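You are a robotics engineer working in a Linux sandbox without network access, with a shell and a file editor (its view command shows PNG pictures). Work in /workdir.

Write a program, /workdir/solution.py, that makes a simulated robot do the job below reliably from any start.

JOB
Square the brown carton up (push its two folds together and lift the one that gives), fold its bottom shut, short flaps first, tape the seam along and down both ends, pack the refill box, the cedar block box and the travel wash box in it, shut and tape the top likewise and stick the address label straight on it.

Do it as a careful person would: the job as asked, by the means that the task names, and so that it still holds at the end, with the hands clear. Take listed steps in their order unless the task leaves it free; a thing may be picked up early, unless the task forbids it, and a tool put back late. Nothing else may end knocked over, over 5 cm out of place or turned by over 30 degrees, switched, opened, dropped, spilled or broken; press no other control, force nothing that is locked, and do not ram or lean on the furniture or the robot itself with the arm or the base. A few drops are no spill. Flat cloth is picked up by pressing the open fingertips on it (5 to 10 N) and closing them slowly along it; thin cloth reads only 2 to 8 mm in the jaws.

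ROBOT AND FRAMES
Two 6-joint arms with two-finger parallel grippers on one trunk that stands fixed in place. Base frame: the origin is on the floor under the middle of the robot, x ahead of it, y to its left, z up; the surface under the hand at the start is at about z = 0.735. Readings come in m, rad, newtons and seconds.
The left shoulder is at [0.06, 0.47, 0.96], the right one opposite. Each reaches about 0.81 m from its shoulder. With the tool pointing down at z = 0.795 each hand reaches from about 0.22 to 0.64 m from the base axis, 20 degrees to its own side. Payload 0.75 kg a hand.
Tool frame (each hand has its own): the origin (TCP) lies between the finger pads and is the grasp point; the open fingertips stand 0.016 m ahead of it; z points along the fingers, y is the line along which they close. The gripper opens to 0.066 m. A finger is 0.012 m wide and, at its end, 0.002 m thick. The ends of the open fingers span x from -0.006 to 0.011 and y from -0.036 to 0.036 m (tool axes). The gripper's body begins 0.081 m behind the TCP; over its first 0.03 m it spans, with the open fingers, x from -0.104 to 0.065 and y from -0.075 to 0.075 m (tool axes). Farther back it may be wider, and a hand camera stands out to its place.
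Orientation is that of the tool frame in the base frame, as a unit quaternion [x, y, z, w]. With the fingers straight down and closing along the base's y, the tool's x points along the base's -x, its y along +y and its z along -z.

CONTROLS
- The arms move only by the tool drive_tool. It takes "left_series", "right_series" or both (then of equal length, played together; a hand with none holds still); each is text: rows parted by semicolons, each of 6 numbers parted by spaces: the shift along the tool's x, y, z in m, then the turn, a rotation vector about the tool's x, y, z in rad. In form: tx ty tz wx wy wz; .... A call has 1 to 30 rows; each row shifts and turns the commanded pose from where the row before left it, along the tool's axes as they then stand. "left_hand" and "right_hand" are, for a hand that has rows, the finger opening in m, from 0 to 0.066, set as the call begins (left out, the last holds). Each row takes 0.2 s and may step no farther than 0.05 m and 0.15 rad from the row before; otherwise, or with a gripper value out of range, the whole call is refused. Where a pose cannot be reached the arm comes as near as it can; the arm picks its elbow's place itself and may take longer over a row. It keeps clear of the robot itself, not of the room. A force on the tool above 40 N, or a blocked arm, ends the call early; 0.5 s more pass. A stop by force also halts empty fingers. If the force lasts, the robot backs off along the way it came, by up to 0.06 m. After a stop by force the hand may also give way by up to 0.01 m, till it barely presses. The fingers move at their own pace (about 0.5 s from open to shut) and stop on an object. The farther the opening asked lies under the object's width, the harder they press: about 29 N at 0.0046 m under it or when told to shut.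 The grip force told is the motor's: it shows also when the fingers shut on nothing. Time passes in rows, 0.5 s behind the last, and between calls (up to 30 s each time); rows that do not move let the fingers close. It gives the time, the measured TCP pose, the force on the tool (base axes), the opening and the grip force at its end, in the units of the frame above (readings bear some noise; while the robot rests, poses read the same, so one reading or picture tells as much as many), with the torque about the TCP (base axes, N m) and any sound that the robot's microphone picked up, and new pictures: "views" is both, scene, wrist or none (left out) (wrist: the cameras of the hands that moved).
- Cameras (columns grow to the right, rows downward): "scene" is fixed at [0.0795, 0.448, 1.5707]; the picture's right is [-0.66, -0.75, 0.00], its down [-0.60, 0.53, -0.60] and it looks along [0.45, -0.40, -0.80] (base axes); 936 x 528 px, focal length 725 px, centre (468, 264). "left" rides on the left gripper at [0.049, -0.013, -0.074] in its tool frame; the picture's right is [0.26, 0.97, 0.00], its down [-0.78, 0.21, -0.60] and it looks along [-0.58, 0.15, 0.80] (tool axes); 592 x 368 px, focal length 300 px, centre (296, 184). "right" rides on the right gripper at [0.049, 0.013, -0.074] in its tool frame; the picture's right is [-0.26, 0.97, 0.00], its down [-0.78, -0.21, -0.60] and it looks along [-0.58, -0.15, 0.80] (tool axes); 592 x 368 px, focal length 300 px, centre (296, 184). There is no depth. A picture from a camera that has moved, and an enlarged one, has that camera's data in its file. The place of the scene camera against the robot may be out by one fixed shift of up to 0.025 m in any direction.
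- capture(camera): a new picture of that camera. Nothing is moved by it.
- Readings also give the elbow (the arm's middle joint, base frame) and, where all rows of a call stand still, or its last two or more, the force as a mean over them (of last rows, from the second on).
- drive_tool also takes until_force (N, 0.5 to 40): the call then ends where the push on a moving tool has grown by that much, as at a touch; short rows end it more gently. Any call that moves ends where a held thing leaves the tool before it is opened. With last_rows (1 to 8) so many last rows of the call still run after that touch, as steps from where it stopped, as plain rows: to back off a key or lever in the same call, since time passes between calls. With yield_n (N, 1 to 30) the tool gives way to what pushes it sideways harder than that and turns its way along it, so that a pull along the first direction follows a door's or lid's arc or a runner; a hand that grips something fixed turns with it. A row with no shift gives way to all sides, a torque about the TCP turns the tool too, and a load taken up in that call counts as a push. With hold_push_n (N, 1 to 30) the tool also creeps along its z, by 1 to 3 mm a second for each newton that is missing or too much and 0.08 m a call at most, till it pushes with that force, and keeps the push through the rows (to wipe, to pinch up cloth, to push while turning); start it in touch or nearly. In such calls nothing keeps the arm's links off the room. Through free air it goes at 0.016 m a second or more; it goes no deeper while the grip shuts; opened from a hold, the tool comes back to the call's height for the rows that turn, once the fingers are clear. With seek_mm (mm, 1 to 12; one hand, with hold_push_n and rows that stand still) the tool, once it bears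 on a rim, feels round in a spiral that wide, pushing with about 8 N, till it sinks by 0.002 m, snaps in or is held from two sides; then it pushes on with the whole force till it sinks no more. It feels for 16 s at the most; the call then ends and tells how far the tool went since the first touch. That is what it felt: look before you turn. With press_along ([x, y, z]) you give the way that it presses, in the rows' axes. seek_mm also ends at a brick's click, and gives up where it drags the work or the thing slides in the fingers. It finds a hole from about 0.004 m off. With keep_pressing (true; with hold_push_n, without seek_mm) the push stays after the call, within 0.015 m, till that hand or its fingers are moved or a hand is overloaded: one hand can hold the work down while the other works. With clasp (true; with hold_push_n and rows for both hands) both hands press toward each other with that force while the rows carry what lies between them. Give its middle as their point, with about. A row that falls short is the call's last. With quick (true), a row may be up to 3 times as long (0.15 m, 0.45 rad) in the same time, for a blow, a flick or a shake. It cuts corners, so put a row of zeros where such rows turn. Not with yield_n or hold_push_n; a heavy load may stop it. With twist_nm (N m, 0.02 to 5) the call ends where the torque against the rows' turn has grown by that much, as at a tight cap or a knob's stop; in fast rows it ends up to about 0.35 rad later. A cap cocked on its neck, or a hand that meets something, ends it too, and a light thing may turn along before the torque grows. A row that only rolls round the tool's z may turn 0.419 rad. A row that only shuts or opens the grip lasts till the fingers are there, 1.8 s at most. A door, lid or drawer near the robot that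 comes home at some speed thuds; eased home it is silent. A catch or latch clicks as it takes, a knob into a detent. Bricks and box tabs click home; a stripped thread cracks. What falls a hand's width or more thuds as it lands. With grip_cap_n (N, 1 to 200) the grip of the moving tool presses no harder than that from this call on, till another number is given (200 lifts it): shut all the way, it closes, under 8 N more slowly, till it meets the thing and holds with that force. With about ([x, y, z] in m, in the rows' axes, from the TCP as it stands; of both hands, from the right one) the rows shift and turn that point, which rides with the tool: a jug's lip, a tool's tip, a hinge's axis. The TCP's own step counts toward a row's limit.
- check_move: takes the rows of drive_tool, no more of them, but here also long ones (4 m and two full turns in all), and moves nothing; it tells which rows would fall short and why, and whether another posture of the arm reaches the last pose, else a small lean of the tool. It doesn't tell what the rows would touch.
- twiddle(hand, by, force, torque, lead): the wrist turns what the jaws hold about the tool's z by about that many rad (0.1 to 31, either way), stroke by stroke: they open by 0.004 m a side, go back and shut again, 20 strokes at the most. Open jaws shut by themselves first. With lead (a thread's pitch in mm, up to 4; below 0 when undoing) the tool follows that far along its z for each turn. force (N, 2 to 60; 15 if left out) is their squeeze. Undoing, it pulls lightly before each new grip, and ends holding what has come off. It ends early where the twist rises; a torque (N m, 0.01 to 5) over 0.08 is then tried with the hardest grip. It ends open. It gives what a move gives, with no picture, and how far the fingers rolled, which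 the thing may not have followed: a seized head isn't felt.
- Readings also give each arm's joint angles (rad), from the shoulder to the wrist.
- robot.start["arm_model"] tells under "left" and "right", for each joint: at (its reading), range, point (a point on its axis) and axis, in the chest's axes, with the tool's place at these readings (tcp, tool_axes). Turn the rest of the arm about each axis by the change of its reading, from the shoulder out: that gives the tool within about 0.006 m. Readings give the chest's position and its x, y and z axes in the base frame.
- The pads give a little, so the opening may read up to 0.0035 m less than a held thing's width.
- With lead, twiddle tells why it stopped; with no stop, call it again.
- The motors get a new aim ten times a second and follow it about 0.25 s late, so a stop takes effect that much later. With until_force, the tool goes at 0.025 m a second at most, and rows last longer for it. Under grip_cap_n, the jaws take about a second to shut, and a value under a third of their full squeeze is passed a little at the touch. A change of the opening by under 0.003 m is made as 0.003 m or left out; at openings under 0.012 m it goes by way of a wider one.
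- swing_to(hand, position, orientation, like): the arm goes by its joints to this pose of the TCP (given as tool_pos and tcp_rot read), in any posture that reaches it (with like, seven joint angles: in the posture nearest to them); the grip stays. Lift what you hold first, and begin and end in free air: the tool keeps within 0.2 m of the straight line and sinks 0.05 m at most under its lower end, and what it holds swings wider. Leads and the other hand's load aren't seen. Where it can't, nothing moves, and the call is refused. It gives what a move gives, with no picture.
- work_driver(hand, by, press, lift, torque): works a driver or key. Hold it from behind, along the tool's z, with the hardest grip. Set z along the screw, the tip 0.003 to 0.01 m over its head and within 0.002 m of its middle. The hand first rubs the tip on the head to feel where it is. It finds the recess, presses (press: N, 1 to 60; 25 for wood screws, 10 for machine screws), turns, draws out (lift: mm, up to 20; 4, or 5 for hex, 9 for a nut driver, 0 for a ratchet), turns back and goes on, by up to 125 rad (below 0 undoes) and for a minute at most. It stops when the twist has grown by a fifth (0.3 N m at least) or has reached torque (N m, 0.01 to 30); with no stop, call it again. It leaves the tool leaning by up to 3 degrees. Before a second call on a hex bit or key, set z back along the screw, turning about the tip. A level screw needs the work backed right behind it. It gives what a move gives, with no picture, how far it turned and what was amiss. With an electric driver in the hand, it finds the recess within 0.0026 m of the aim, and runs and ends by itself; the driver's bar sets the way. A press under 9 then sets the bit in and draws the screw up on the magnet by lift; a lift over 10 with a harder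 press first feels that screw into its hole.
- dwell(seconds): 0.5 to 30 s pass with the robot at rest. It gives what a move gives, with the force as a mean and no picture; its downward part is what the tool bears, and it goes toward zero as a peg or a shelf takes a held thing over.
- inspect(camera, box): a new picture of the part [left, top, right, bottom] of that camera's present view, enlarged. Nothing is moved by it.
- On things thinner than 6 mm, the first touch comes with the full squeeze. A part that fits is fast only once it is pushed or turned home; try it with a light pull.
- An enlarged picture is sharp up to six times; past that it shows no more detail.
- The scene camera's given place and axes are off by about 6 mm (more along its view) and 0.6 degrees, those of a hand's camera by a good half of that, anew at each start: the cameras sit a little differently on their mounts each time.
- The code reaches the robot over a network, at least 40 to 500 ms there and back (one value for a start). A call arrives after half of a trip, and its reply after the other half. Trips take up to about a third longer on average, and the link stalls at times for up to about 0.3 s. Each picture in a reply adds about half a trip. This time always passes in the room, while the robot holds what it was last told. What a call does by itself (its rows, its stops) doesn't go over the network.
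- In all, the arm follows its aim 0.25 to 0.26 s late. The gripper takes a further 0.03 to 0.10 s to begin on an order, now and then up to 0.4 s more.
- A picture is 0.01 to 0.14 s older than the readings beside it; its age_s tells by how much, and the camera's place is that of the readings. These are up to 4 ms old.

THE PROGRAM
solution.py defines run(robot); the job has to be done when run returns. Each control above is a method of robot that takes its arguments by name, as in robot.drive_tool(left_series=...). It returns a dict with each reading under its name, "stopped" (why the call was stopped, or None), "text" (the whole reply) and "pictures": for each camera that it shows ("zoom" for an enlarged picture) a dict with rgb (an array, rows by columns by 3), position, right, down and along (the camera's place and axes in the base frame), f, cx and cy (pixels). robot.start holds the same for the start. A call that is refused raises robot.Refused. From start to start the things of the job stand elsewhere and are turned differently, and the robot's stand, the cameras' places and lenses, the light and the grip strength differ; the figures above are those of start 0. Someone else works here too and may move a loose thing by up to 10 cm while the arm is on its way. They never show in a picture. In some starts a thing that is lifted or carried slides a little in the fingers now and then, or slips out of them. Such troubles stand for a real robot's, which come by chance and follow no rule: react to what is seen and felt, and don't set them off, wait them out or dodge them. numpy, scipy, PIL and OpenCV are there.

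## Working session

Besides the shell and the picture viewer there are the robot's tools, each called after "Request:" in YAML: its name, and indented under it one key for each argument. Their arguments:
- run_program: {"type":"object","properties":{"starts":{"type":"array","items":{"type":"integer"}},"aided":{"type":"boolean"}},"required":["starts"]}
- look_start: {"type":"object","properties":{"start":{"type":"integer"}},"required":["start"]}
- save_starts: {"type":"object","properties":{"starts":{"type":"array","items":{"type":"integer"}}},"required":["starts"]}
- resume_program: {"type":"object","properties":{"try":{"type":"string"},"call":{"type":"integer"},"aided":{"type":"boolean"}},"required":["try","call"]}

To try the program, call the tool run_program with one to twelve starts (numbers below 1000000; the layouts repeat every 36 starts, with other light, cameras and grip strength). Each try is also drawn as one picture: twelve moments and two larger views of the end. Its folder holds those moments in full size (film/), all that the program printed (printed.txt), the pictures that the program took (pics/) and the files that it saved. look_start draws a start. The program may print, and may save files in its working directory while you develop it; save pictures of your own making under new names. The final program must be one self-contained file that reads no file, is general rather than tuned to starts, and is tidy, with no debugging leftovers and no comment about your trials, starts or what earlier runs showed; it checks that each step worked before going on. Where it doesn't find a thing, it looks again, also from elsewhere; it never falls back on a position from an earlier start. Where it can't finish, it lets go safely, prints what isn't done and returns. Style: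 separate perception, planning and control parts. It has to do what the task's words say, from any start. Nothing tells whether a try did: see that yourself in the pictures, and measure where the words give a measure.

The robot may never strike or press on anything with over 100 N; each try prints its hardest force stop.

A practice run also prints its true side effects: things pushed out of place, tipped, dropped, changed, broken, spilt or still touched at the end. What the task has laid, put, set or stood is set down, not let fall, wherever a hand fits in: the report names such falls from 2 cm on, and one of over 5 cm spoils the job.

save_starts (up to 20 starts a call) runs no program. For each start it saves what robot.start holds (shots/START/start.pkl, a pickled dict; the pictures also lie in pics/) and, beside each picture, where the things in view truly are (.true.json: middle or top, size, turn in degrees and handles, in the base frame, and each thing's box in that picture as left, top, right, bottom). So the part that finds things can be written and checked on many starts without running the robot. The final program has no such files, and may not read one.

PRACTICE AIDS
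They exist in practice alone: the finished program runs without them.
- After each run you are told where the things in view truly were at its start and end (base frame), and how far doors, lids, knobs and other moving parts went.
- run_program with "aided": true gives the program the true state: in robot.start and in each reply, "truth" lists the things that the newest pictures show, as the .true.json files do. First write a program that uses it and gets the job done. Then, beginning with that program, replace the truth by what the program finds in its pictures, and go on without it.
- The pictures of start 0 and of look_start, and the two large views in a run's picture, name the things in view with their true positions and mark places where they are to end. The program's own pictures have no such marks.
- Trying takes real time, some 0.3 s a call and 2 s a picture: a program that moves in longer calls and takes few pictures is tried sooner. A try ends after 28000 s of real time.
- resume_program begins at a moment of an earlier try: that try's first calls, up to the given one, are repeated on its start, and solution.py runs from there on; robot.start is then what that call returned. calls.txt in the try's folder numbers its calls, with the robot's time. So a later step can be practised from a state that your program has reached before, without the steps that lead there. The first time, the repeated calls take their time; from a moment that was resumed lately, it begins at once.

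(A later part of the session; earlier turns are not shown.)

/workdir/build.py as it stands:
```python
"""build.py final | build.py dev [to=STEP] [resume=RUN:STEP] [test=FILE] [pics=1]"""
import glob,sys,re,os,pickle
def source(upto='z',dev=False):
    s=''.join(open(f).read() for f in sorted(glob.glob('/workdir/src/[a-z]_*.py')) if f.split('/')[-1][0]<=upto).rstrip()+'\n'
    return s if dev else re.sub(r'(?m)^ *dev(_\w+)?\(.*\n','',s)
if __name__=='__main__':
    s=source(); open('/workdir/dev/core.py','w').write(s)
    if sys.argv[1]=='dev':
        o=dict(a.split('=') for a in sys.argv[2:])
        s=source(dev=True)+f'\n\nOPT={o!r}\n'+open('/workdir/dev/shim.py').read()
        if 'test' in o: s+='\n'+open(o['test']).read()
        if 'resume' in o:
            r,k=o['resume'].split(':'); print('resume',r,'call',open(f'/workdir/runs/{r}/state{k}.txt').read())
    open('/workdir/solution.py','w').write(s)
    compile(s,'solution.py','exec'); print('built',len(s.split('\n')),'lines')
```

```bash
cd /workdir && cat dev/steps.py
```

```text
from lib import *
def square(b,amax=142):
    c=b.truth['c']; C=A(c['centre']); C[2]=TZ; ex=Rz(rad(c['yaw']))@X
    Rr=chis(-ex,25,-X); o=ex*np.cos(rad(25))-Z*np.sin(rad(25))
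    L=lambda x,z,th=25: at(C+x*ex+z*Z,chis(ex,th,-X)); R=lambda x,z: at(C+x*ex+z*Z-0.033*o,Rr)
    b.swing('left',*L(-0.128,0.06)); b.swing('right',*R(0.274,0.06))
    b.go(L(-0.128,0.015),R(0.274,0.015),lg=0,rg=0.066); b.settle('left'); b.settle('right')
    b.go(L(-0.128,-0.002),R(0.274,-0.001),v=0.005)
    rt=lambda: tip(b,'right')+0.033*o
    zl=tip(b,'left')[2]-TZ; zr=rt()[2]-TZ; print('touch',zl,zr,b.force('left')[2],b.force('right')[2])
    b.go(L(-0.126,zl+0.0025),R(0.272,zr+0.008),v=0.005); b.settle('left',tol=0.0007); b.settle('right',tol=0.0007)
    b.go(L(-0.112,zl+0.0025),R(0.260,zr+0.008),v=0.005)
    b.go(b.aim['left'],b.aim['right'],lF=10*ex,rF=-10*ex,hold=3)
    gap=lambda: (rt()-tip(b,'left'))@ex
    print('z',tip(b,'left')[2]-TZ-zl,rt()[2]-TZ-zr,gap())
    b.go(b.aim['left'],R(0.257,zr+0.048),v=0.005)
    for F in (14,18,22,25):
        d=unit(ex+0.11*Z)
        b.go(b.aim['left'],b.aim['right'],lF=F*d,rF=-F*d,hold=6); snap(b,f"F{F} {b.force('left')@ex:.0f} {b.force('right')@ex:.0f} gap {gap():.4f}")
        if b.truth['c left wall']['now']>8: break
    else: return False
    rtip=lambda a,hx: (hx+0.15*np.cos(rad(a)),zr+0.003+0.15*np.sin(rad(a)))
    def step(al,F,P=0):
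        ls,rs=[],[]
        for a in al:
            hx=0.26-0.15*max(np.cos(rad(a)),0)
            ls.append(L(hx-0.222,zl+0.0025,max(25,a-48))); rs.append(R(*rtip(a,hx)))
        d=unit((0.22+0.15*np.cos(rad(a)))*ex+0.15*np.sin(rad(a))*Z)
        b.go(ls,rs,lF=F*d,rF=-F*d-P*Z,v=0.012); b.rep('left',a); b.rep('right'); snap(b)
    step([20,25,30],11); step(range(35,61,5),9); step(range(65,86,5),6); step([90,96],5,7)
    b.mv('left',[L(-0.01,0.02,48),L(-0.09,0.1,40),L(-0.2,0.25,25)],F=0*Z); snap(b)
    for al,F in ((range(100,121,5),-3*ex-8*Z),(list(range(125,amax,5))+[amax],-1*ex-5*Z)):
        b.mv('right',[R(*rtip(a,0.26)) for a in al],F=F,v=0.01); b.rep('right',al[-1]); snap(b)
    b.mv('right',[R(*(A(rtip(a,0.26))+[0.0,0.005])) for a in range(amax,84,-5)],F=0*Z,v=0.01)
    b.by('right',0.08*Z+0.05*ex); snap(b)
    return True

def pinch_pose(Hh,ex,pitch,eta=28,depth=0.022,back=0):
    a0=np.cross(Z,ex); a=a0*np.cos(rad(pitch))-Z*np.sin(rad(pitch)); e=rad(eta)
    z=np.cos(e)*a+np.sin(e)*ex; R=frame(z,x=-np.cos(e)*ex+np.sin(e)*a)
    return (Hh-a*(0.075-depth)-z*back,R)
def standing(b):
    """centre on the table, long axis (towards right wall), cross axis (towards the far side)"""
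    c=b.truth['c']; ex=Rz(rad(c['yaw']))@X; C=(A(c['centre'])+A(b.truth['c back wall']['centre']))/2; C[2]=TZ
    return C,ex,np.cross(Z,ex)
def arc(hinge,inw,r,a,off=0.003):
    a=rad(a); return hinge+r*(Z*np.cos(a)+inw*np.sin(a))+off*(Z*np.sin(a)-inw*np.cos(a))
def flap_pinch(hinge,inw,a,xdir,eta=0,depth=0.022,back=0):
    """pinch on a flap folded inward by a; the tool leans by eta towards xdir (its +x side)"""
    f=Z*np.cos(rad(a))+inw*np.sin(rad(a)); s=np.cross(Z,inw); s=s*np.sign(s@xdir)
    z=-f*np.cos(rad(eta))-s*np.sin(rad(eta))
    return (hinge+f*(0.075-depth)-z*back,frame(z,x=s))
def lean(inw,th,side,eta):
    """closing axis in the plane of inw and Z, leaning outward by th and towards side (tool +x) by eta"""
    R=chis(inw,th,side); return R@Ry(-rad(eta))
def short_flaps(b,C,ex,zh,amax=122,xs=None):
    ey=np.cross(Z,ex); inw={'left':ex,'right':-ex}; w=0.04
    def P(h,r,a,off,th):
        o=inw[h]*np.cos(rad(th))+Z*np.sin(rad(th))
        return at(arc(C-inw[h]*0.1115+zh*Z,inw[h],r,a,off)+w/2*o,lean(inw[h],th,-ey*SG[h],ETA[h]))
    ETA={'left':0,'right':np.interp(ex[0],[0.5,0.8],[0,10])}
    for h in H: jm(b,h,P(h,0.15,0,0.015,0))
    b.go(P('left',0.10,0,0.015,0),P('right',0.10,0,0.015,0),lg=w,rg=w)
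    b.go(P('left',0.052,0,0.015,0),P('right',0.052,0,0.015,0))
    for h in H: b.settle(h)
    r=lambda a: np.interp(a,[0,70,110],[0.052,0.052,0.043]); th=lambda a: np.interp(a,[10,100],[0,48])
    for al in ((0,10,20),(30,40,50),(60,70,80,90),(100,110),(amax,)):
        F=np.interp(al[-1],[0,60],[2,5]); n=lambda h: F*(inw[h]*np.cos(rad(al[-1]))-Z*np.sin(rad(al[-1])))
        b.go(*[[P(h,r(a),a,0.002,th(a)) for a in al] for h in H],v=0.01,lF=n('left'),rF=n('right'))
        b.rep('left',al[-1]); b.rep('right'); snap(b)
        if b.truth['c left wall']['now']<70: return False
    b.go(*[[P(h,0.045,a,0.008,48) for a in (100,80,60)]+[P(h,0.09,0,0.02,30)] for h in H],v=0.015,lF=0*Z,rF=0*Z); snap(b)
    return True
def squeeze(b,C,ex,zh,depth=0.035,w=0.016):
    ey=np.cross(Z,ex); inw={'left':ex,'right':-ex}; ETA={'left':0,'right':8}
    def P(h,x,z): return at(C-inw[h]*(0.1115-x)+(zh+z)*Z+0.012*ey,lean(inw[h],0,-ey*SG[h],ETA[h]))
    b.go(*[P(h,0.0,0.085) for h in H],lg=0.066,rg=0.066)
    b.go(*[P(h,0.007,0.045) for h in H])
    for h in H: b.settle(h)
    b.go(*[P(h,0.007,-depth) for h in H],v=0.012); snap(b)
    b.go(*[b.aim[h] for h in H],lg=w,rg=w,hold=4); b.rep('left',w); b.rep('right'); b.call('dwell',seconds=1); snap(b)
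    b.go(*[b.aim[h] for h in H],lg=0.066,rg=0.066,hold=2)
    b.go(*[P(h,0.007,0.085) for h in H],v=0.02); snap(b)
def end_pinch(C,ex,zh,side,a,eta=70,back=0,over=0.021,r=0.05):
    ey=np.cross(Z,ex); f=Z*np.cos(rad(a))-side*ey*np.sin(rad(a)); e=rad(eta)
    z=np.sin(e)*ex-np.cos(e)*f
    return at(C+side*0.0765*ey+zh*Z-(0.11-over)*ex+r*f-back*z,frame(z,x=f))
def crease(b,C,ex,zh,side,amax=76):
    P=lambda a,back=0: end_pinch(C,ex,zh,side,a,back=back)
    b.mv('left',P(0,0.05),g=0.04); b.settle('left'); b.mv('left',P(0),v=0.02); b.mv('left',P(0),g=0,hold=4); snap(b)
    b.mv('left',[P(a) for a in (10,20,30,40)],w=0.08); b.rep('left'); snap(b)
    b.mv('left',[P(a) for a in (50,60,70,amax)],w=0.08,hold=8); b.rep('left'); snap(b)
    b.mv('left',[P(a) for a in (65,55,45)],w=0.08); b.mv('left',P(45),g=0.025,hold=2); b.mv('left',P(45,0.06)); snap(b)
def press_pose(C,ex,z,s,eta=30):
    return at(C+z*Z+s*ex,lean(-np.cross(Z,ex),0,-ex,eta))
def side_hold(C,ex,z,s=0.02,y=0.058,th=45):
    ey=np.cross(Z,ex); return at(C+s*ex+y*ey+z*Z,frame(-ey*np.sin(rad(th))-Z*np.cos(rad(th)),x=Z))
def takegun(b):
    g=b.truth['red tape gun']; c=A(g['centre']); gx=Rz(rad(g['yaw']))@X; gy=np.cross(Z,gx); th=35
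    z=-Z*np.cos(rad(th))+gx*np.sin(rad(th)); R=frame(z,x=gx); p=c-0.058*gx-0.017*gy+0.008*z
    jm(b,'right',(p+0.25*Z,R))
    b.mv('right',(p+0.09*Z,R),g=0.055); b.settle('right')
    b.mv('right',(p,R),v=0.02); b.settle('right')
    b.mv('right',(p,R),g=0.0,hold=5); b.x['pick']=(p,R)
    b.pay['right']=(5.0,R.T@(c+0.01*gx-p),np.zeros(3))
    b.mv('right',[(p+0.04*Z,R),(p+0.3*Z-0.05*Y,R)],v=0.02,hold=5,views='scene'); b.rep('right'); gstate(b); gun_in_tool(b)
def putgun(b):
    p,R=b.x['pick']
    jm(b,'right',[(p+0.33*Z-0.04*Y,R)]); b.mv('right',[(p+0.09*Z-0.02*Y,R),(p+0.05*Z,R)],v=0.02); b.settle('right')
    b.pay['right']=(2.0,)+b.pay['right'][1:]
    b.mv('right',(p,R),v=0.008)
    b.pay['right']=(0,np.zeros(3),np.zeros(3))
    b.mv('right',(p,R),g=0.055,hold=3); b.mv('right',[(p+0.06*Z-0.01*Y,R),(p+0.3*Z-0.04*Y,R)]); snap(b); print(b.truth['red tape gun'])
def tape(b,C,ex,zt):
    u=-ex; ey=np.cross(Z,ex); B=A([u,ey,Z])
    G=lambda s,z,g: gpose(b,C+s*ex+(zt+z)*Z,u,g)
    def est(): r=rollerpos(b)-C; return A([r@ex,r@ey,r[2]-zt])
    def mv(s,z,g,see=False,v=0.008,**k):
        r=b.mv('right',G(s,z,g),v=v,w=0.06,**k); n=r['text'].count('rip,')+('rip' in ''.join(l for l in r['text'].split('\n') if 'heard' in l))
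        if see: b.zoom(C+(zt+0.05)*Z,0.3)
        print(b.n,f'{s:.3f} {z:.3f} {g:.0f} est',np.round(est()*1000).astype(int),'P',np.round(B@push(b,'right')),'F',np.round(-B@b.force('right')),gtrue(b,C,ex,zt) if see else ''); return n
    jm(b,"right",[G(0.13,0.08,10),G(0.15,0.03,20)]); b.settle("right"); mv(0.15,-0.045,32,True,v=0.02)
    s=0.12; mv(s,-0.045,32,F=4*u)
    while s>0.085:
        s-=0.005
        if mv(s,-0.045,32): break
    s-=0.006; mv(s,-0.045,32,True); s0=est()[0]
    for z in np.r_[-0.025,-0.005,0.005:0.05:0.005]:
        mv(s,z,32)
        if est()[0]<s0-0.01: break
    s=est()[0]+0.005; mv(s,z,25,True,F=0*u); z0=z
    while z>z0-0.06:
        z-=0.005
        if mv(s,z,25): break
    z=z0-0.042; mv(s,z,25,True)
    mv(0.065,z,18,F=2*u); mv(0.045,z,10,True)
    b.by('left',0.03*Z-0.03*ex,F=0*Z,v=0.015)
    jm(b,'left',[side_hold(C,ex,zt+0.04,-0.05,0.09),side_hold(C,ex,zt+0.02)]); b.settle('left')
    b.mv('left',side_hold(C,ex,zt+0.004),v=0.01); b.mv('left',side_hold(C,ex,zt+0.004),F=-15*Z,hold=2); snap(b)
    for s,dz,g in ((0.02,0,0),(-0.005,0.003,-10),(-0.03,0.005,-20),(-0.055,0.007,-30),(-0.075,0.007,-33)): mv(s,z+dz,g,g==-33)
    z+=0.007; top=est()[2]
    while s>-0.15:
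        s-=0.008; mv(s,z,-33)
        if est()[2]<top-0.008: break
    mv(s-0.003,z-0.003,-48,True,F=0*u); z-=0.003
    b.mv('left',[side_hold(C,ex,zt+0.02),side_hold(C,ex,zt+0.015,0.02,0.0)],F=0*Z); b.settle('left')
    b.mv('left',side_hold(C,ex,zt+0.004,0.02,0.0),v=0.01); b.mv('left',b.aim['left'],F=-22*Z,hold=2); snap(b)
    s+=0.02; s1=s+0.05
    while s<s1:
        s+=0.007
        if mv(s,z,-52): break
    mv(s+0.004,z,-52,True)
    for dz in (0.015,0.03,0.045,0.06): mv(s+0.004,z-dz,-55,dz in (0.03,0.06))
    for s,g in ((-0.12,-48),(-0.14,-40),(-0.16,-32),(-0.18,-25)): mv(s,z-0.05,g,v=0.012)
    b.mv('right',[G(-0.18,0.05,-10),G(-0.02,0.13,0)],v=0.02); snap(b)
def cpose(b,tag=''):
    o=[]
    for n in ('c','c back wall','c left wall','c right wall','c front top flap','c back top flap','c front bottom flap','c back bottom flap'):
        t=b.truth.get(n)
        if t and t['at']==b.n: o.append(''.join(w[0] for w in n.split())+str(t['centre']))
    print('    ',tag,' '.join(o))
def flip(b,C,ex,C2,ex2,sgn=1,F=12,h0=0.12,pitch={'left':10,'right':10},r0={'left':88,'right':-92},turn=183):
    def P(h,t,z,a,out=0.0):
        e=Rz(t*np.arctan2(np.cross(ex,ex2)[2],ex@ex2))@ex; ey=np.cross(Z,e); c=C+(C2-C)*t+z*Z
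        n=ey*SG[h]; p=rad(pitch[h])
        return at(c-(0.078+out)*n,frame(n*np.cos(p)-Z*np.sin(p),x=-Z)@Rz(SG[h]*sgn*rad(a+r0[h])))
    if b is None: return P
    ey=np.cross(Z,ex); ey2=np.cross(Z,ex2); h1=0.2095-h0
    jm(b,'left',P('left',0,h0+0.14,0,0.05),g=0.0); jm(b,'right',P('right',0,h0+0.2,0,0.02),g=0.0,flip=True); snap(b)
    b.go(*[P(h,0,h0,0,0.015) for h in H]); [b.settle(h) for h in H]
    b.go(*[P(h,0,h0,0) for h in H],v=0.008); b.go(*[P(h,0,h0,0) for h in H],lF=-F*ey,rF=F*ey,hold=4); pass
    b.go(*[P(h,0,0.2,0) for h in H],v=0.02); pass
    for al in np.linspace(0,turn,19)[1:].reshape(3,6):
        b.go(*[[P(h,a/turn,0.2,a) for a in al] for h in H],w=0.12,lF=-F*ey2,rF=F*ey2)
    b.go(*[P(h,1,h1+0.02,turn) for h in H],v=0.02); snap(b); cpose(b)
    b.go(*[P(h,1,h1-0.014,turn) for h in H],v=0.008,lF=-6*ey2,rF=6*ey2); snap(b); cpose(b)
    b.go(*[P(h,1,h1-0.012,turn,0.005) for h in H],lF=0*Z,rF=0*Z,hold=2); b.go(*[[P(h,1,h1+0.03,turn,0.015),P(h,1,0.3,turn,0.03)] for h in H]); snap(b); cpose(b)
def upright(b):
    C,ex,ey=standing(b); return C,-ex,-ey

def ok(h,p,R,m=0.012):
    if np.linalg.norm(p-R[:,2]*L3-SH[h])>0.605-m: return False
    q=ik(h,p,R); return q is not None and (q>QLO+0.1).all() and (q<QHI-0.1).all() and q[4]>0.25
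def box_grasp(c,a,th,ph,off):
    R=tool(a,th)@Rx(rad(ph)); p=A([c[0],c[1],TZ+0.014+0.012*abs(np.sin(rad(ph)))])-off*a
    return at(p,R)
def grab(b,h,name,th0,off):
    t=b.truth[name]; c=A(t['centre']); best=None
    for sg in (1,-1):
        a=sg*Rz(rad(t['yaw']))@X
        for th in np.r_[th0,-15:51:5]:
            for ph in range(-20,21,5):
                p,R=box_grasp(c,a,th,ph,off); cost=abs(th-th0)+2*abs(ph)
                if ok(h,p,R) and ok(h,p+0.07*Z,R,0.004):
                    cost+=abs(ik(h,p,R)[5])
                    if best is None or cost<best[0]: best=(cost,th,ph,p,R)
    _,th,ph,p,R=best; print('grab',name,th,ph)
    jm(b,h,(p+0.07*Z,R),g=0.066); b.settle(h); b.mv(h,(p,R),v=0.02); b.settle(h); b.mv(h,(p,R),g=0,hold=4); b.rep(h)
    b.mv(h,(p+0.07*Z,R),v=0.02); return th,ph
def boxes(b,C,ex):
    ey=np.cross(Z,ex)
    for n in ('refill box','cedar block box','travel wash box'):
        t=b.truth[n]; d=A(t['centre'])-C
        if t['at']==b.n: print('    ',n,np.round([d@ex,d@ey,d[2]],3),t['yaw']-round(deg(np.arctan2(ex[1],ex[0]))),t['tilt'])
def insert(b,h,th,sr,zfloor,w,psi=-31,th_in=12):
    C,ex,ey=upright(b)
    def P(ps,th,s,z):
        R=tool(Rz(rad(ps))@ex,th); return (C+s*ex+z*Z+R[:,2]*0.091,R)   # z: height of the rail's middle
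    sg=np.sign(psi); zr=lambda tipz,th: tipz+0.107*np.cos(rad(th)); tm=max(th,th_in); sm=max(sr,-0.02)
    jm(b,h,[(lambda p,R:(p-0.04*ex+0.17*ey,R))(*P(40*sg,th_in,-0.02,0.385)),P(40*sg,th_in,-0.02,0.385)])
    b.mv(h,P(40*sg,th_in,-0.02,0.24)); b.settle(h); b.call('capture',camera=h)
    r=b.mv(h,P(40*sg,th_in,-0.02,0.197),v=0.01,until_force=8); b.rep(h,'rail')
    if r['stopped']: return False
    b.mv(h,P(psi,tm,sm,0.197),w=0.06)
    r=b.mv(h,P(psi,tm,sm,max(0.16,zr(zfloor+0.03,tm))),v=0.01,until_force=8); b.rep(h,'d405')
    if r['stopped']: return False
    b.mv(h,P(psi,th,sr,zr(zfloor+0.03,th)),v=0.01,w=0.06)
    r=b.mv(h,P(psi,th,sr,zr(zfloor+0.012,th)),v=0.005); b.rep(h,'down'); snap(b); boxes(b,C,ex)
    b.mv(h,b.aim[h],g=w+0.012,hold=2)
    b.mv(h,[P(psi,th,sr,zr(zfloor+0.05,th)),P(psi,tm,sm,0.2),P(psi,tm,sm,0.36)],v=0.015); b.call('capture',camera=h)
    b.by(h,0.2*Y-0.05*X); snap(b); boxes(b,*upright(b)[:2]); return True
def stage(b,h,name,spot,th):
    a=unit((spot-SH[h])*[1,1,0]); p,R=box_grasp(spot,a,th,0,0)
    b.by(h,0.05*Z-0.06*unit((b.aim[h][0]-SH[h])*[1,1,0])); jm(b,h,(p+0.08*Z,R)); b.mv(h,(p,R),v=0.01); b.mv(h,(p,R),g=0.066,hold=2); b.mv(h,(p+0.12*Z,R)); snap(b); print(b.truth[name])

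def long_flaps(b,C,ex,zh,get):
    b.mv('right',(A([0.36,-0.30,1.08]),b.aim['right'][1]))
    b.by('left',-0.06*ex+0.08*Z)
    p,R=end_pinch(C,ex,zh,-1,0,back=0.07)
    jm(b,'left',[(p+0.14*Z,R),(p,R)])
    crease(b,C,ex,zh,-1)
    C,ex,ey=get(b)
    jm(b,'left',end_pinch(C,ex,zh,1,0,back=0.07))
    crease(b,C,ex,zh,1)
    C,ex,ey=get(b); b.x['carton']=(C,ex)
    b.by('left',0.05*Z,g=0.066)
    R=lambda eta: frame(np.sin(rad(eta))*ex-np.cos(rad(eta))*Z,x=ex)
    b.mv('left',[at(C+(zh+0.09)*Z-0.12*ex,R(45)),at(C+(zh+0.07)*Z-0.02*ex,R(35))]); b.settle('left')
    b.mv('left',at(C+(zh+0.02)*Z-0.02*ex,R(35)),v=0.015,F=-6*Z); snap(b)
    b.mv('left',at(C+(zh+0.007)*Z-0.02*ex,R(35)),v=0.01,F=-16*Z); b.rep('left'); snap(b)
def hold_R(ex,eta=35): return frame(np.sin(rad(eta))*ex-np.cos(rad(eta))*Z,x=ex)
def capture(b,C,ex,zh):
    ey=np.cross(Z,ex); R=hold_R(ex)
    def Rp(a,r=0.048,th=None):
        th=np.interp(a,[30,85],[35,15]) if th is None else th
        return at(arc(C-0.075*ey+0.055*ex+zh*Z,ey,r,a,0.003),lean(ey,th,-ex,-12))
    L=lambda y,z: at(C+(zh+z)*Z-0.025*ex+y*ey,R)
    b.by('left',0.05*Z,g=0.066)
    b.mv('left',[at(C+(zh+0.1)*Z-0.12*ex,hold_R(ex,45)),L(0.016,0.08)],w=0.1)
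    p,Rr=Rp(10); jm(b,'right',[(p+0.12*Z,Rr),(p+0.01*Z,Rr)],g=0.0)
    for h in H: b.settle(h)
    b.go(L(0.016,0.07),Rp(25)); snap(b)
    b.go([L(0.016,0.06),L(0.016,0.048)],[Rp(42),Rp(55)],v=0.01,lF=-2*Z,rF=-3*Z+1*ey); snap(b)
    b.go([L(0.013,0.035),L(0.01,0.02)],[Rp(70),Rp(80)],v=0.01,lF=-6*Z,rF=-7*Z); snap(b)
    b.go(L(0.005,0.007),Rp(86),v=0.01,lF=-10*Z,rF=-8*Z); snap(b)
    b.go(L(0.003,0.007),(Rp(86)[0]+0.02*Z,Rp(86)[1]),v=0.01,lF=-16*Z,rF=0*Z); b.by('right',0.12*Z-0.05*ey); b.rep('left'); snap(b)
```

```bash
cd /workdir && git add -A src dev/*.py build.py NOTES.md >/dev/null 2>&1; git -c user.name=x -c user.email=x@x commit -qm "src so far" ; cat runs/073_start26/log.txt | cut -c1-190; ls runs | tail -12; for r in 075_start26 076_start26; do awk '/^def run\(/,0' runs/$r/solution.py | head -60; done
```

```text
#453  l p[0.328 0.011 0.888] e[16 11 -1] er[-2.1 -0.7  6. ] F[ 2  0 14] T[ 0.22 -0.18  0.11] w0.0658 g0 
#460  r p[ 0.341 -0.348  1.053] e[-1 -1 -4] er[ 0.7  0.  -0.2] F[ 0  1 -7] T[ 0.42  0.2  -0.04] w0.0217 g25 
  #460  gun c[0.379, -0.396, 1.052] y-67.0 t13 | tool: c[ 0.047 -0.018  0.034] h[-0.016  0.003 -0.034]
  gun in tool [ 0.0474 -0.017   0.0338] theta 46.85344474020216
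465 0.150 -0.045 32 est [148   3 -42] P [-1. -0.  1.] F [-7.  9.  5.] true gam 29.5 roll 1.4 roller [ 0.1499  0.002  -0.0525] seen True
466 0.120 -0.045 32 est [112   2 -45] P [ 1.  4. -1.] F [ 8. -9.  4.] 
467 0.115 -0.045 32 est [109   2 -44] P [ 2.  3. -1.] F [ 9. -8.  5.] 
468 0.110 -0.045 32 est [108   1 -44] P [ 3.  4. -2.] F [10. -8.  5.] 
   !! 469 heard: rip
469 0.105 -0.045 32 est [108   1 -44] P [ 4.  3. -1.] F [10. -7.  5.] 
471 0.099 -0.045 32 est [105  -1 -44] P [ 5.  3. -1.] F [11. -9.  5.] true gam 22.9 roll 1.3 roller [ 0.1258 -0.0014 -0.069 ] seen True
472 0.099 -0.025 32 est [103  -1 -27] P [5. 0. 0.] F [5. 1. 8.] 
   !! 473 heard: rip
473 0.099 -0.005 32 est [104   0  -8] P [ 5.  0. -0.] F [ 5. -0.  9.] 
474 0.099 0.005 32 est [103   0   2] P [ 5. -0.  0.] F [ 7. -0.  8.] 
   !! 475 heard: rip
475 0.099 0.010 32 est [104   0   7] P [ 5.  0. -0.] F [5. 0. 9.] 
476 0.099 0.015 32 est [104  -1  11] P [ 5. -0.  1.] F [ 5. -0.  7.] 
477 0.099 0.020 32 est [104  -1  16] P [ 5. -0.  1.] F [ 6. -2.  9.] 
   !! 478 heard: rip
478 0.099 0.025 32 est [100  -1  27] P [ 4.  1. -1.] F [5. 0. 5.] 
479 0.099 0.030 32 est [73  1 34] P [-1.  0.  2.] F [-2.  2.  6.] 
481 0.078 0.030 25 est [76  0 32] P [ 0.  1. -2.] F [ 5. -8.  2.] true gam 18.2 roll -0.1 roller [ 0.0941 -0.0041  0.013 ] seen True
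482 0.078 0.025 25 est [77  1 29] P [ 0.  1. -2.] F [ 5. -8.  3.] 
483 0.078 0.020 25 est [76  2 25] P [ 0.  1. -2.] F [ 4. -5.  2.] 
484 0.078 0.015 25 est [76  2 24] P [-0.  4. -4.] F [ 2. -3. -0.] 
485 0.078 0.010 25 est [77  4 19] P [ 0.  2. -3.] F [ 1. -1.  0.] 
486 0.078 0.005 25 est [76  5 18] P [-0.  3. -5.] F [ 1. -1. -2.] 
   !! 487 heard: rip
487 0.078 -0.000 25 est [74  6 13] P [-0.  1. -5.] F [ 1. -2. -2.] 
489 0.078 -0.012 25 est [71  9  7] P [-0. -1. -6.] F [ 2. -3. -5.] true gam 29.9 roll -4.7 roller [ 0.0587 -0.0184  0.0106] seen True
   !! 490 heard: rip
490 0.065 -0.012 18 est [50  8  6] P [ 0.  1. -6.] F [ 3. -8. -1.] 
   !! 491 heard: rip
492 0.045 -0.012 10 est [32  9  6] P [ 0. -1. -5.] F [ 3. -6. -3.] true gam 15.5 roll -4.2 roller [ 0.0133 -0.0168  0.0102] seen True
  #500  C[0.301, -0.086, 0.802] y148.0 t90 bbf=90.0 btf=90.3 bw=92.6 ftf=89.6 lbf=89.7 ltf=90.9 lw=87.4 rtf=91.3 rw=87.4
   !! 501 heard: rip
501 0.020 -0.012 0 est [ 9 10  7] P [ 1.  2. -8.] F [ 1. -4. -4.] 
   !! 502 heard: rip
502 -0.005 -0.009 -10 est [-13  12  11] P [  1.  -0. -11.] F [ 3.  4. -2.] 
   !! 503 heard: rip
503 -0.030 -0.007 -20 est [-37  13  14] P [  0.  -1. -16.] F [ 2.  4. -3.] 
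504 -0.055 -0.005 -30 est [-59   8  11] P [ -1.   0. -14.] F [3. 5. 1.] 
   !! 505 heard: rip
506 -0.075 -0.005 -33 est [-79   6  11] P [ -1.   2. -14.] F [5. 5. 0.] true gam -37.4 roll -3.4 roller [-0.0823 -0.0185  0.0103] seen True
   !! 507 heard: rip
507 -0.083 -0.005 -33 est [-88   7  10] P [ -1.   2. -14.] F [5. 6. 1.] 
508 -0.091 -0.005 -33 est [-95   7  11] P [ -0.   3. -14.] F [4. 7. 2.] 
509 -0.099 -0.005 -33 est [-104    6   10] P [ -1.   2. -14.] F [6. 6. 1.] 
510 -0.107 -0.005 -33 est [-120    3    5] P [ -2.   1. -10.] F [2. 3. 4.] 
511 -0.115 -0.005 -33 est [-129    1   -2] P [-2.  0. -9.] F [5. 7. 6.] 
513 -0.118 -0.008 -48 est [-120    1   -4] P [-2. -1. -4.] F [8. 8. 6.] true gam -45.4 roll 1.0 roller [-0.1395 -0.0052 -0.0192] seen True
  #519  C[0.301, -0.086, 0.802] y148.0 t90 bbf=90.0 btf=90.3 bw=92.6 ftf=89.6 lbf=89.7 ltf=90.8 lw=87.4 rtf=91.3 rw=87.4
520 -0.088 -0.008 -52 est [-101    0   -9] P [-4. -2. -3.] F [-12.  -8.   3.] 
   !! 521 heard: rip
521 -0.081 -0.008 -52 est [-101    0   -9] P [-5. -1. -4.] F [-12.  -9.   4.] 
523 -0.077 -0.008 -52 est [-100    0  -10] P [-6. -1. -4.] F [-12.  -8.   4.] true gam -44.4 roll 1.0 roller [-0.1294 -0.0114 -0.0353] seen True
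   !! 524 heard: rip
524 -0.077 -0.023 -55 est [-99   0 -21] P [-5. -1. -4.] F [2. 6. 3.] 
526 -0.077 -0.038 -55 est [-98   0 -34] P [-5. -0. -5.] F [-5. -1.  2.] true gam -47.0 roll -4.2 roller [-0.1294 -0.0315 -0.062 ] seen True
527 -0.077 -0.053 -55 est [-97   1 -49] P [-5.  1. -5.] F [-4. -0.  1.] 
529 -0.077 -0.068 -55 est [-97   3 -61] P [-5. -0. -6.] F [-5. -0.  1.] true gam -47.6 roll -7.8 roller [-0.1302 -0.0436 -0.0887] seen True
530 -0.120 -0.058 -48 est [-120    1  -54] P [-2. -1. -5.] F [3. 2. 7.] 
531 -0.140 -0.058 -40 est [-137    4  -56] P [-1. -2. -7.] F [-7. -8.  4.] 
532 -0.160 -0.058 -32 est [-148    7  -55] P [ 0. -3. -9.] F [ -5. -10.   4.] 
533 -0.180 -0.058 -25 est [-151   11  -54] P [  2.  -4. -11.] F [ -2. -13.   4.] 
   !! 534 heard: snap
  #535  C[0.301, -0.086, 0.802] y148.0 t90 bbf=90.0 btf=90.4 bw=92.6 ftf=89.6 lbf=89.7 ltf=90.8 lw=87.4 rtf=91.3 rw=87.4
  #544  C[0.312, -0.069, 0.802] y154.0 t90 bbf=90.0 btf=90.4 bw=92.6 ftf=89.5 lbf=89.7 ltf=90.8 lw=87.4 rtf=91.3 rw=87.4
{'name': 'red tape gun', 'centre': [0.371, -0.346, 0.764], 'size': [0.307, 0.125, 0.058], 'yaw': -71.0, 'tilt': 0, 'foot_top_z': [0.735, 0.793], 'handles': [[0.324, -0.263, 0.764]], 'at': 54
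069_start26
070_start26
071_start26
072_start26
073_start26
074_start26
075_start26
076_start26
077_start12
077_start21
077_start3
077_start30
def run(robot):
    b=Bot(robot,('074_start26',551)); h='right'
    t=b.truth['address label']; c=A(t['centre']); f=np.cross(Z,Rz(rad(t['yaw']))@X); s=np.cross(Z,f)
    def P(d,z,pitch=15): return at(c+(d-0.057+0.009)*f+(z+0.010)*Z,frame(f*np.cos(rad(pitch))-Z*np.sin(rad(pitch)),x=-s))
    def see(tag):
        b.zoom(tip(b,h)+0.03*f,0.11); b.call('capture',camera=h); b.rep(h,tag); t=b.truth['address label']; print('   ',t['at'],t['centre'],t['yaw'],t['tilt'],t['size'],t['foot_top_z'])
    b.mv(h,P(-0.02,0.0)); b.settle(h)
    b.mv(h,P(0.015,0.0),v=0.008); b.settle(h); see('in')
    b.mv(h,P(0.015,0.0),g=0,hold=4); see('shut')
    b.mv(h,P(0.0,0.005),v=0.004); see('back')
    b.mv(h,P(-0.01,0.02),v=0.005); see('up')
    b.mv(h,P(-0.01,0.06),v=0.006); see('up2')
    b.mv(h,P(0.0,0.15),v=0.008); see('up3')
def run(robot):
    b=Bot(robot,('075_start26',570)); h='right'
    C,ex,ey=upright(b); zt=0.137; O=C-0.037*ey+zt*Z
    def P(s,z,pitch=28): return at(O+s*ex+z*Z,frame(-ex*np.cos(rad(pitch))-Z*np.sin(rad(pitch)),x=-ey*SGN))
    SGN=-1
    L=lambda s,z,y=0: at(O+s*ex+y*ey+z*Z,hold_R(ex,28))
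    def see(tag):
        b.zoom(O+0.02*ex,0.13); b.rep(h,tag); t=b.truth['address label']; d=A(t['centre'])-O
        print('   ',t['at'],np.round([d@ex,d@ey,d[2]],4),t['yaw']-deg(np.arctan2(ex[1],ex[0])),t['tilt'],np.round(A(t['foot_top_z'])-O[2],3))
    print(b.q(h),ik(h,*P(0.02,0.1)),ik(h,*P(0.02,0.1),True))
    jm(b,h,P(0.02,0.12)); b.settle(h); see('above')
    jm(b,'left',[L(-0.12,0.15),L(-0.09,0.06)],g=0); b.call('capture',camera='left')
    b.mv(h,P(0.018,0.07),v=0.008); see('70')
    b.mv(h,[P(0.03,0.05),P(0.036,0.035)],v=0.005); see('35')
    b.mv(h,[P(0.04,0.02),P(0.04,0.013)],v=0.005); see('13'); b.call('capture',camera='left')
    b.mv('left',[L(-0.04,0.03),L(-0.04,0.002)],v=0.01); b.mv('left',b.aim['left'],F=-8*Z,hold=2); see('pressed')
    b.mv(h,b.aim[h],g=0.01,hold=2); see('open')
    b.mv(h,P(0.07,0.016),v=0.005); see('out')
    b.mv(h,(P(0.075,0.06)[0]-0.1*ey,P(0,0)[1])); see('away')
    b.mv('left',[L(0.045,0.002)],v=0.008); see('rub')
    b.mv('left',b.aim['left'],F=0*Z); b.by('left',0.08*Z-0.03*ex); see('end'); b.call('capture',camera='left')bash: git: command not found
```

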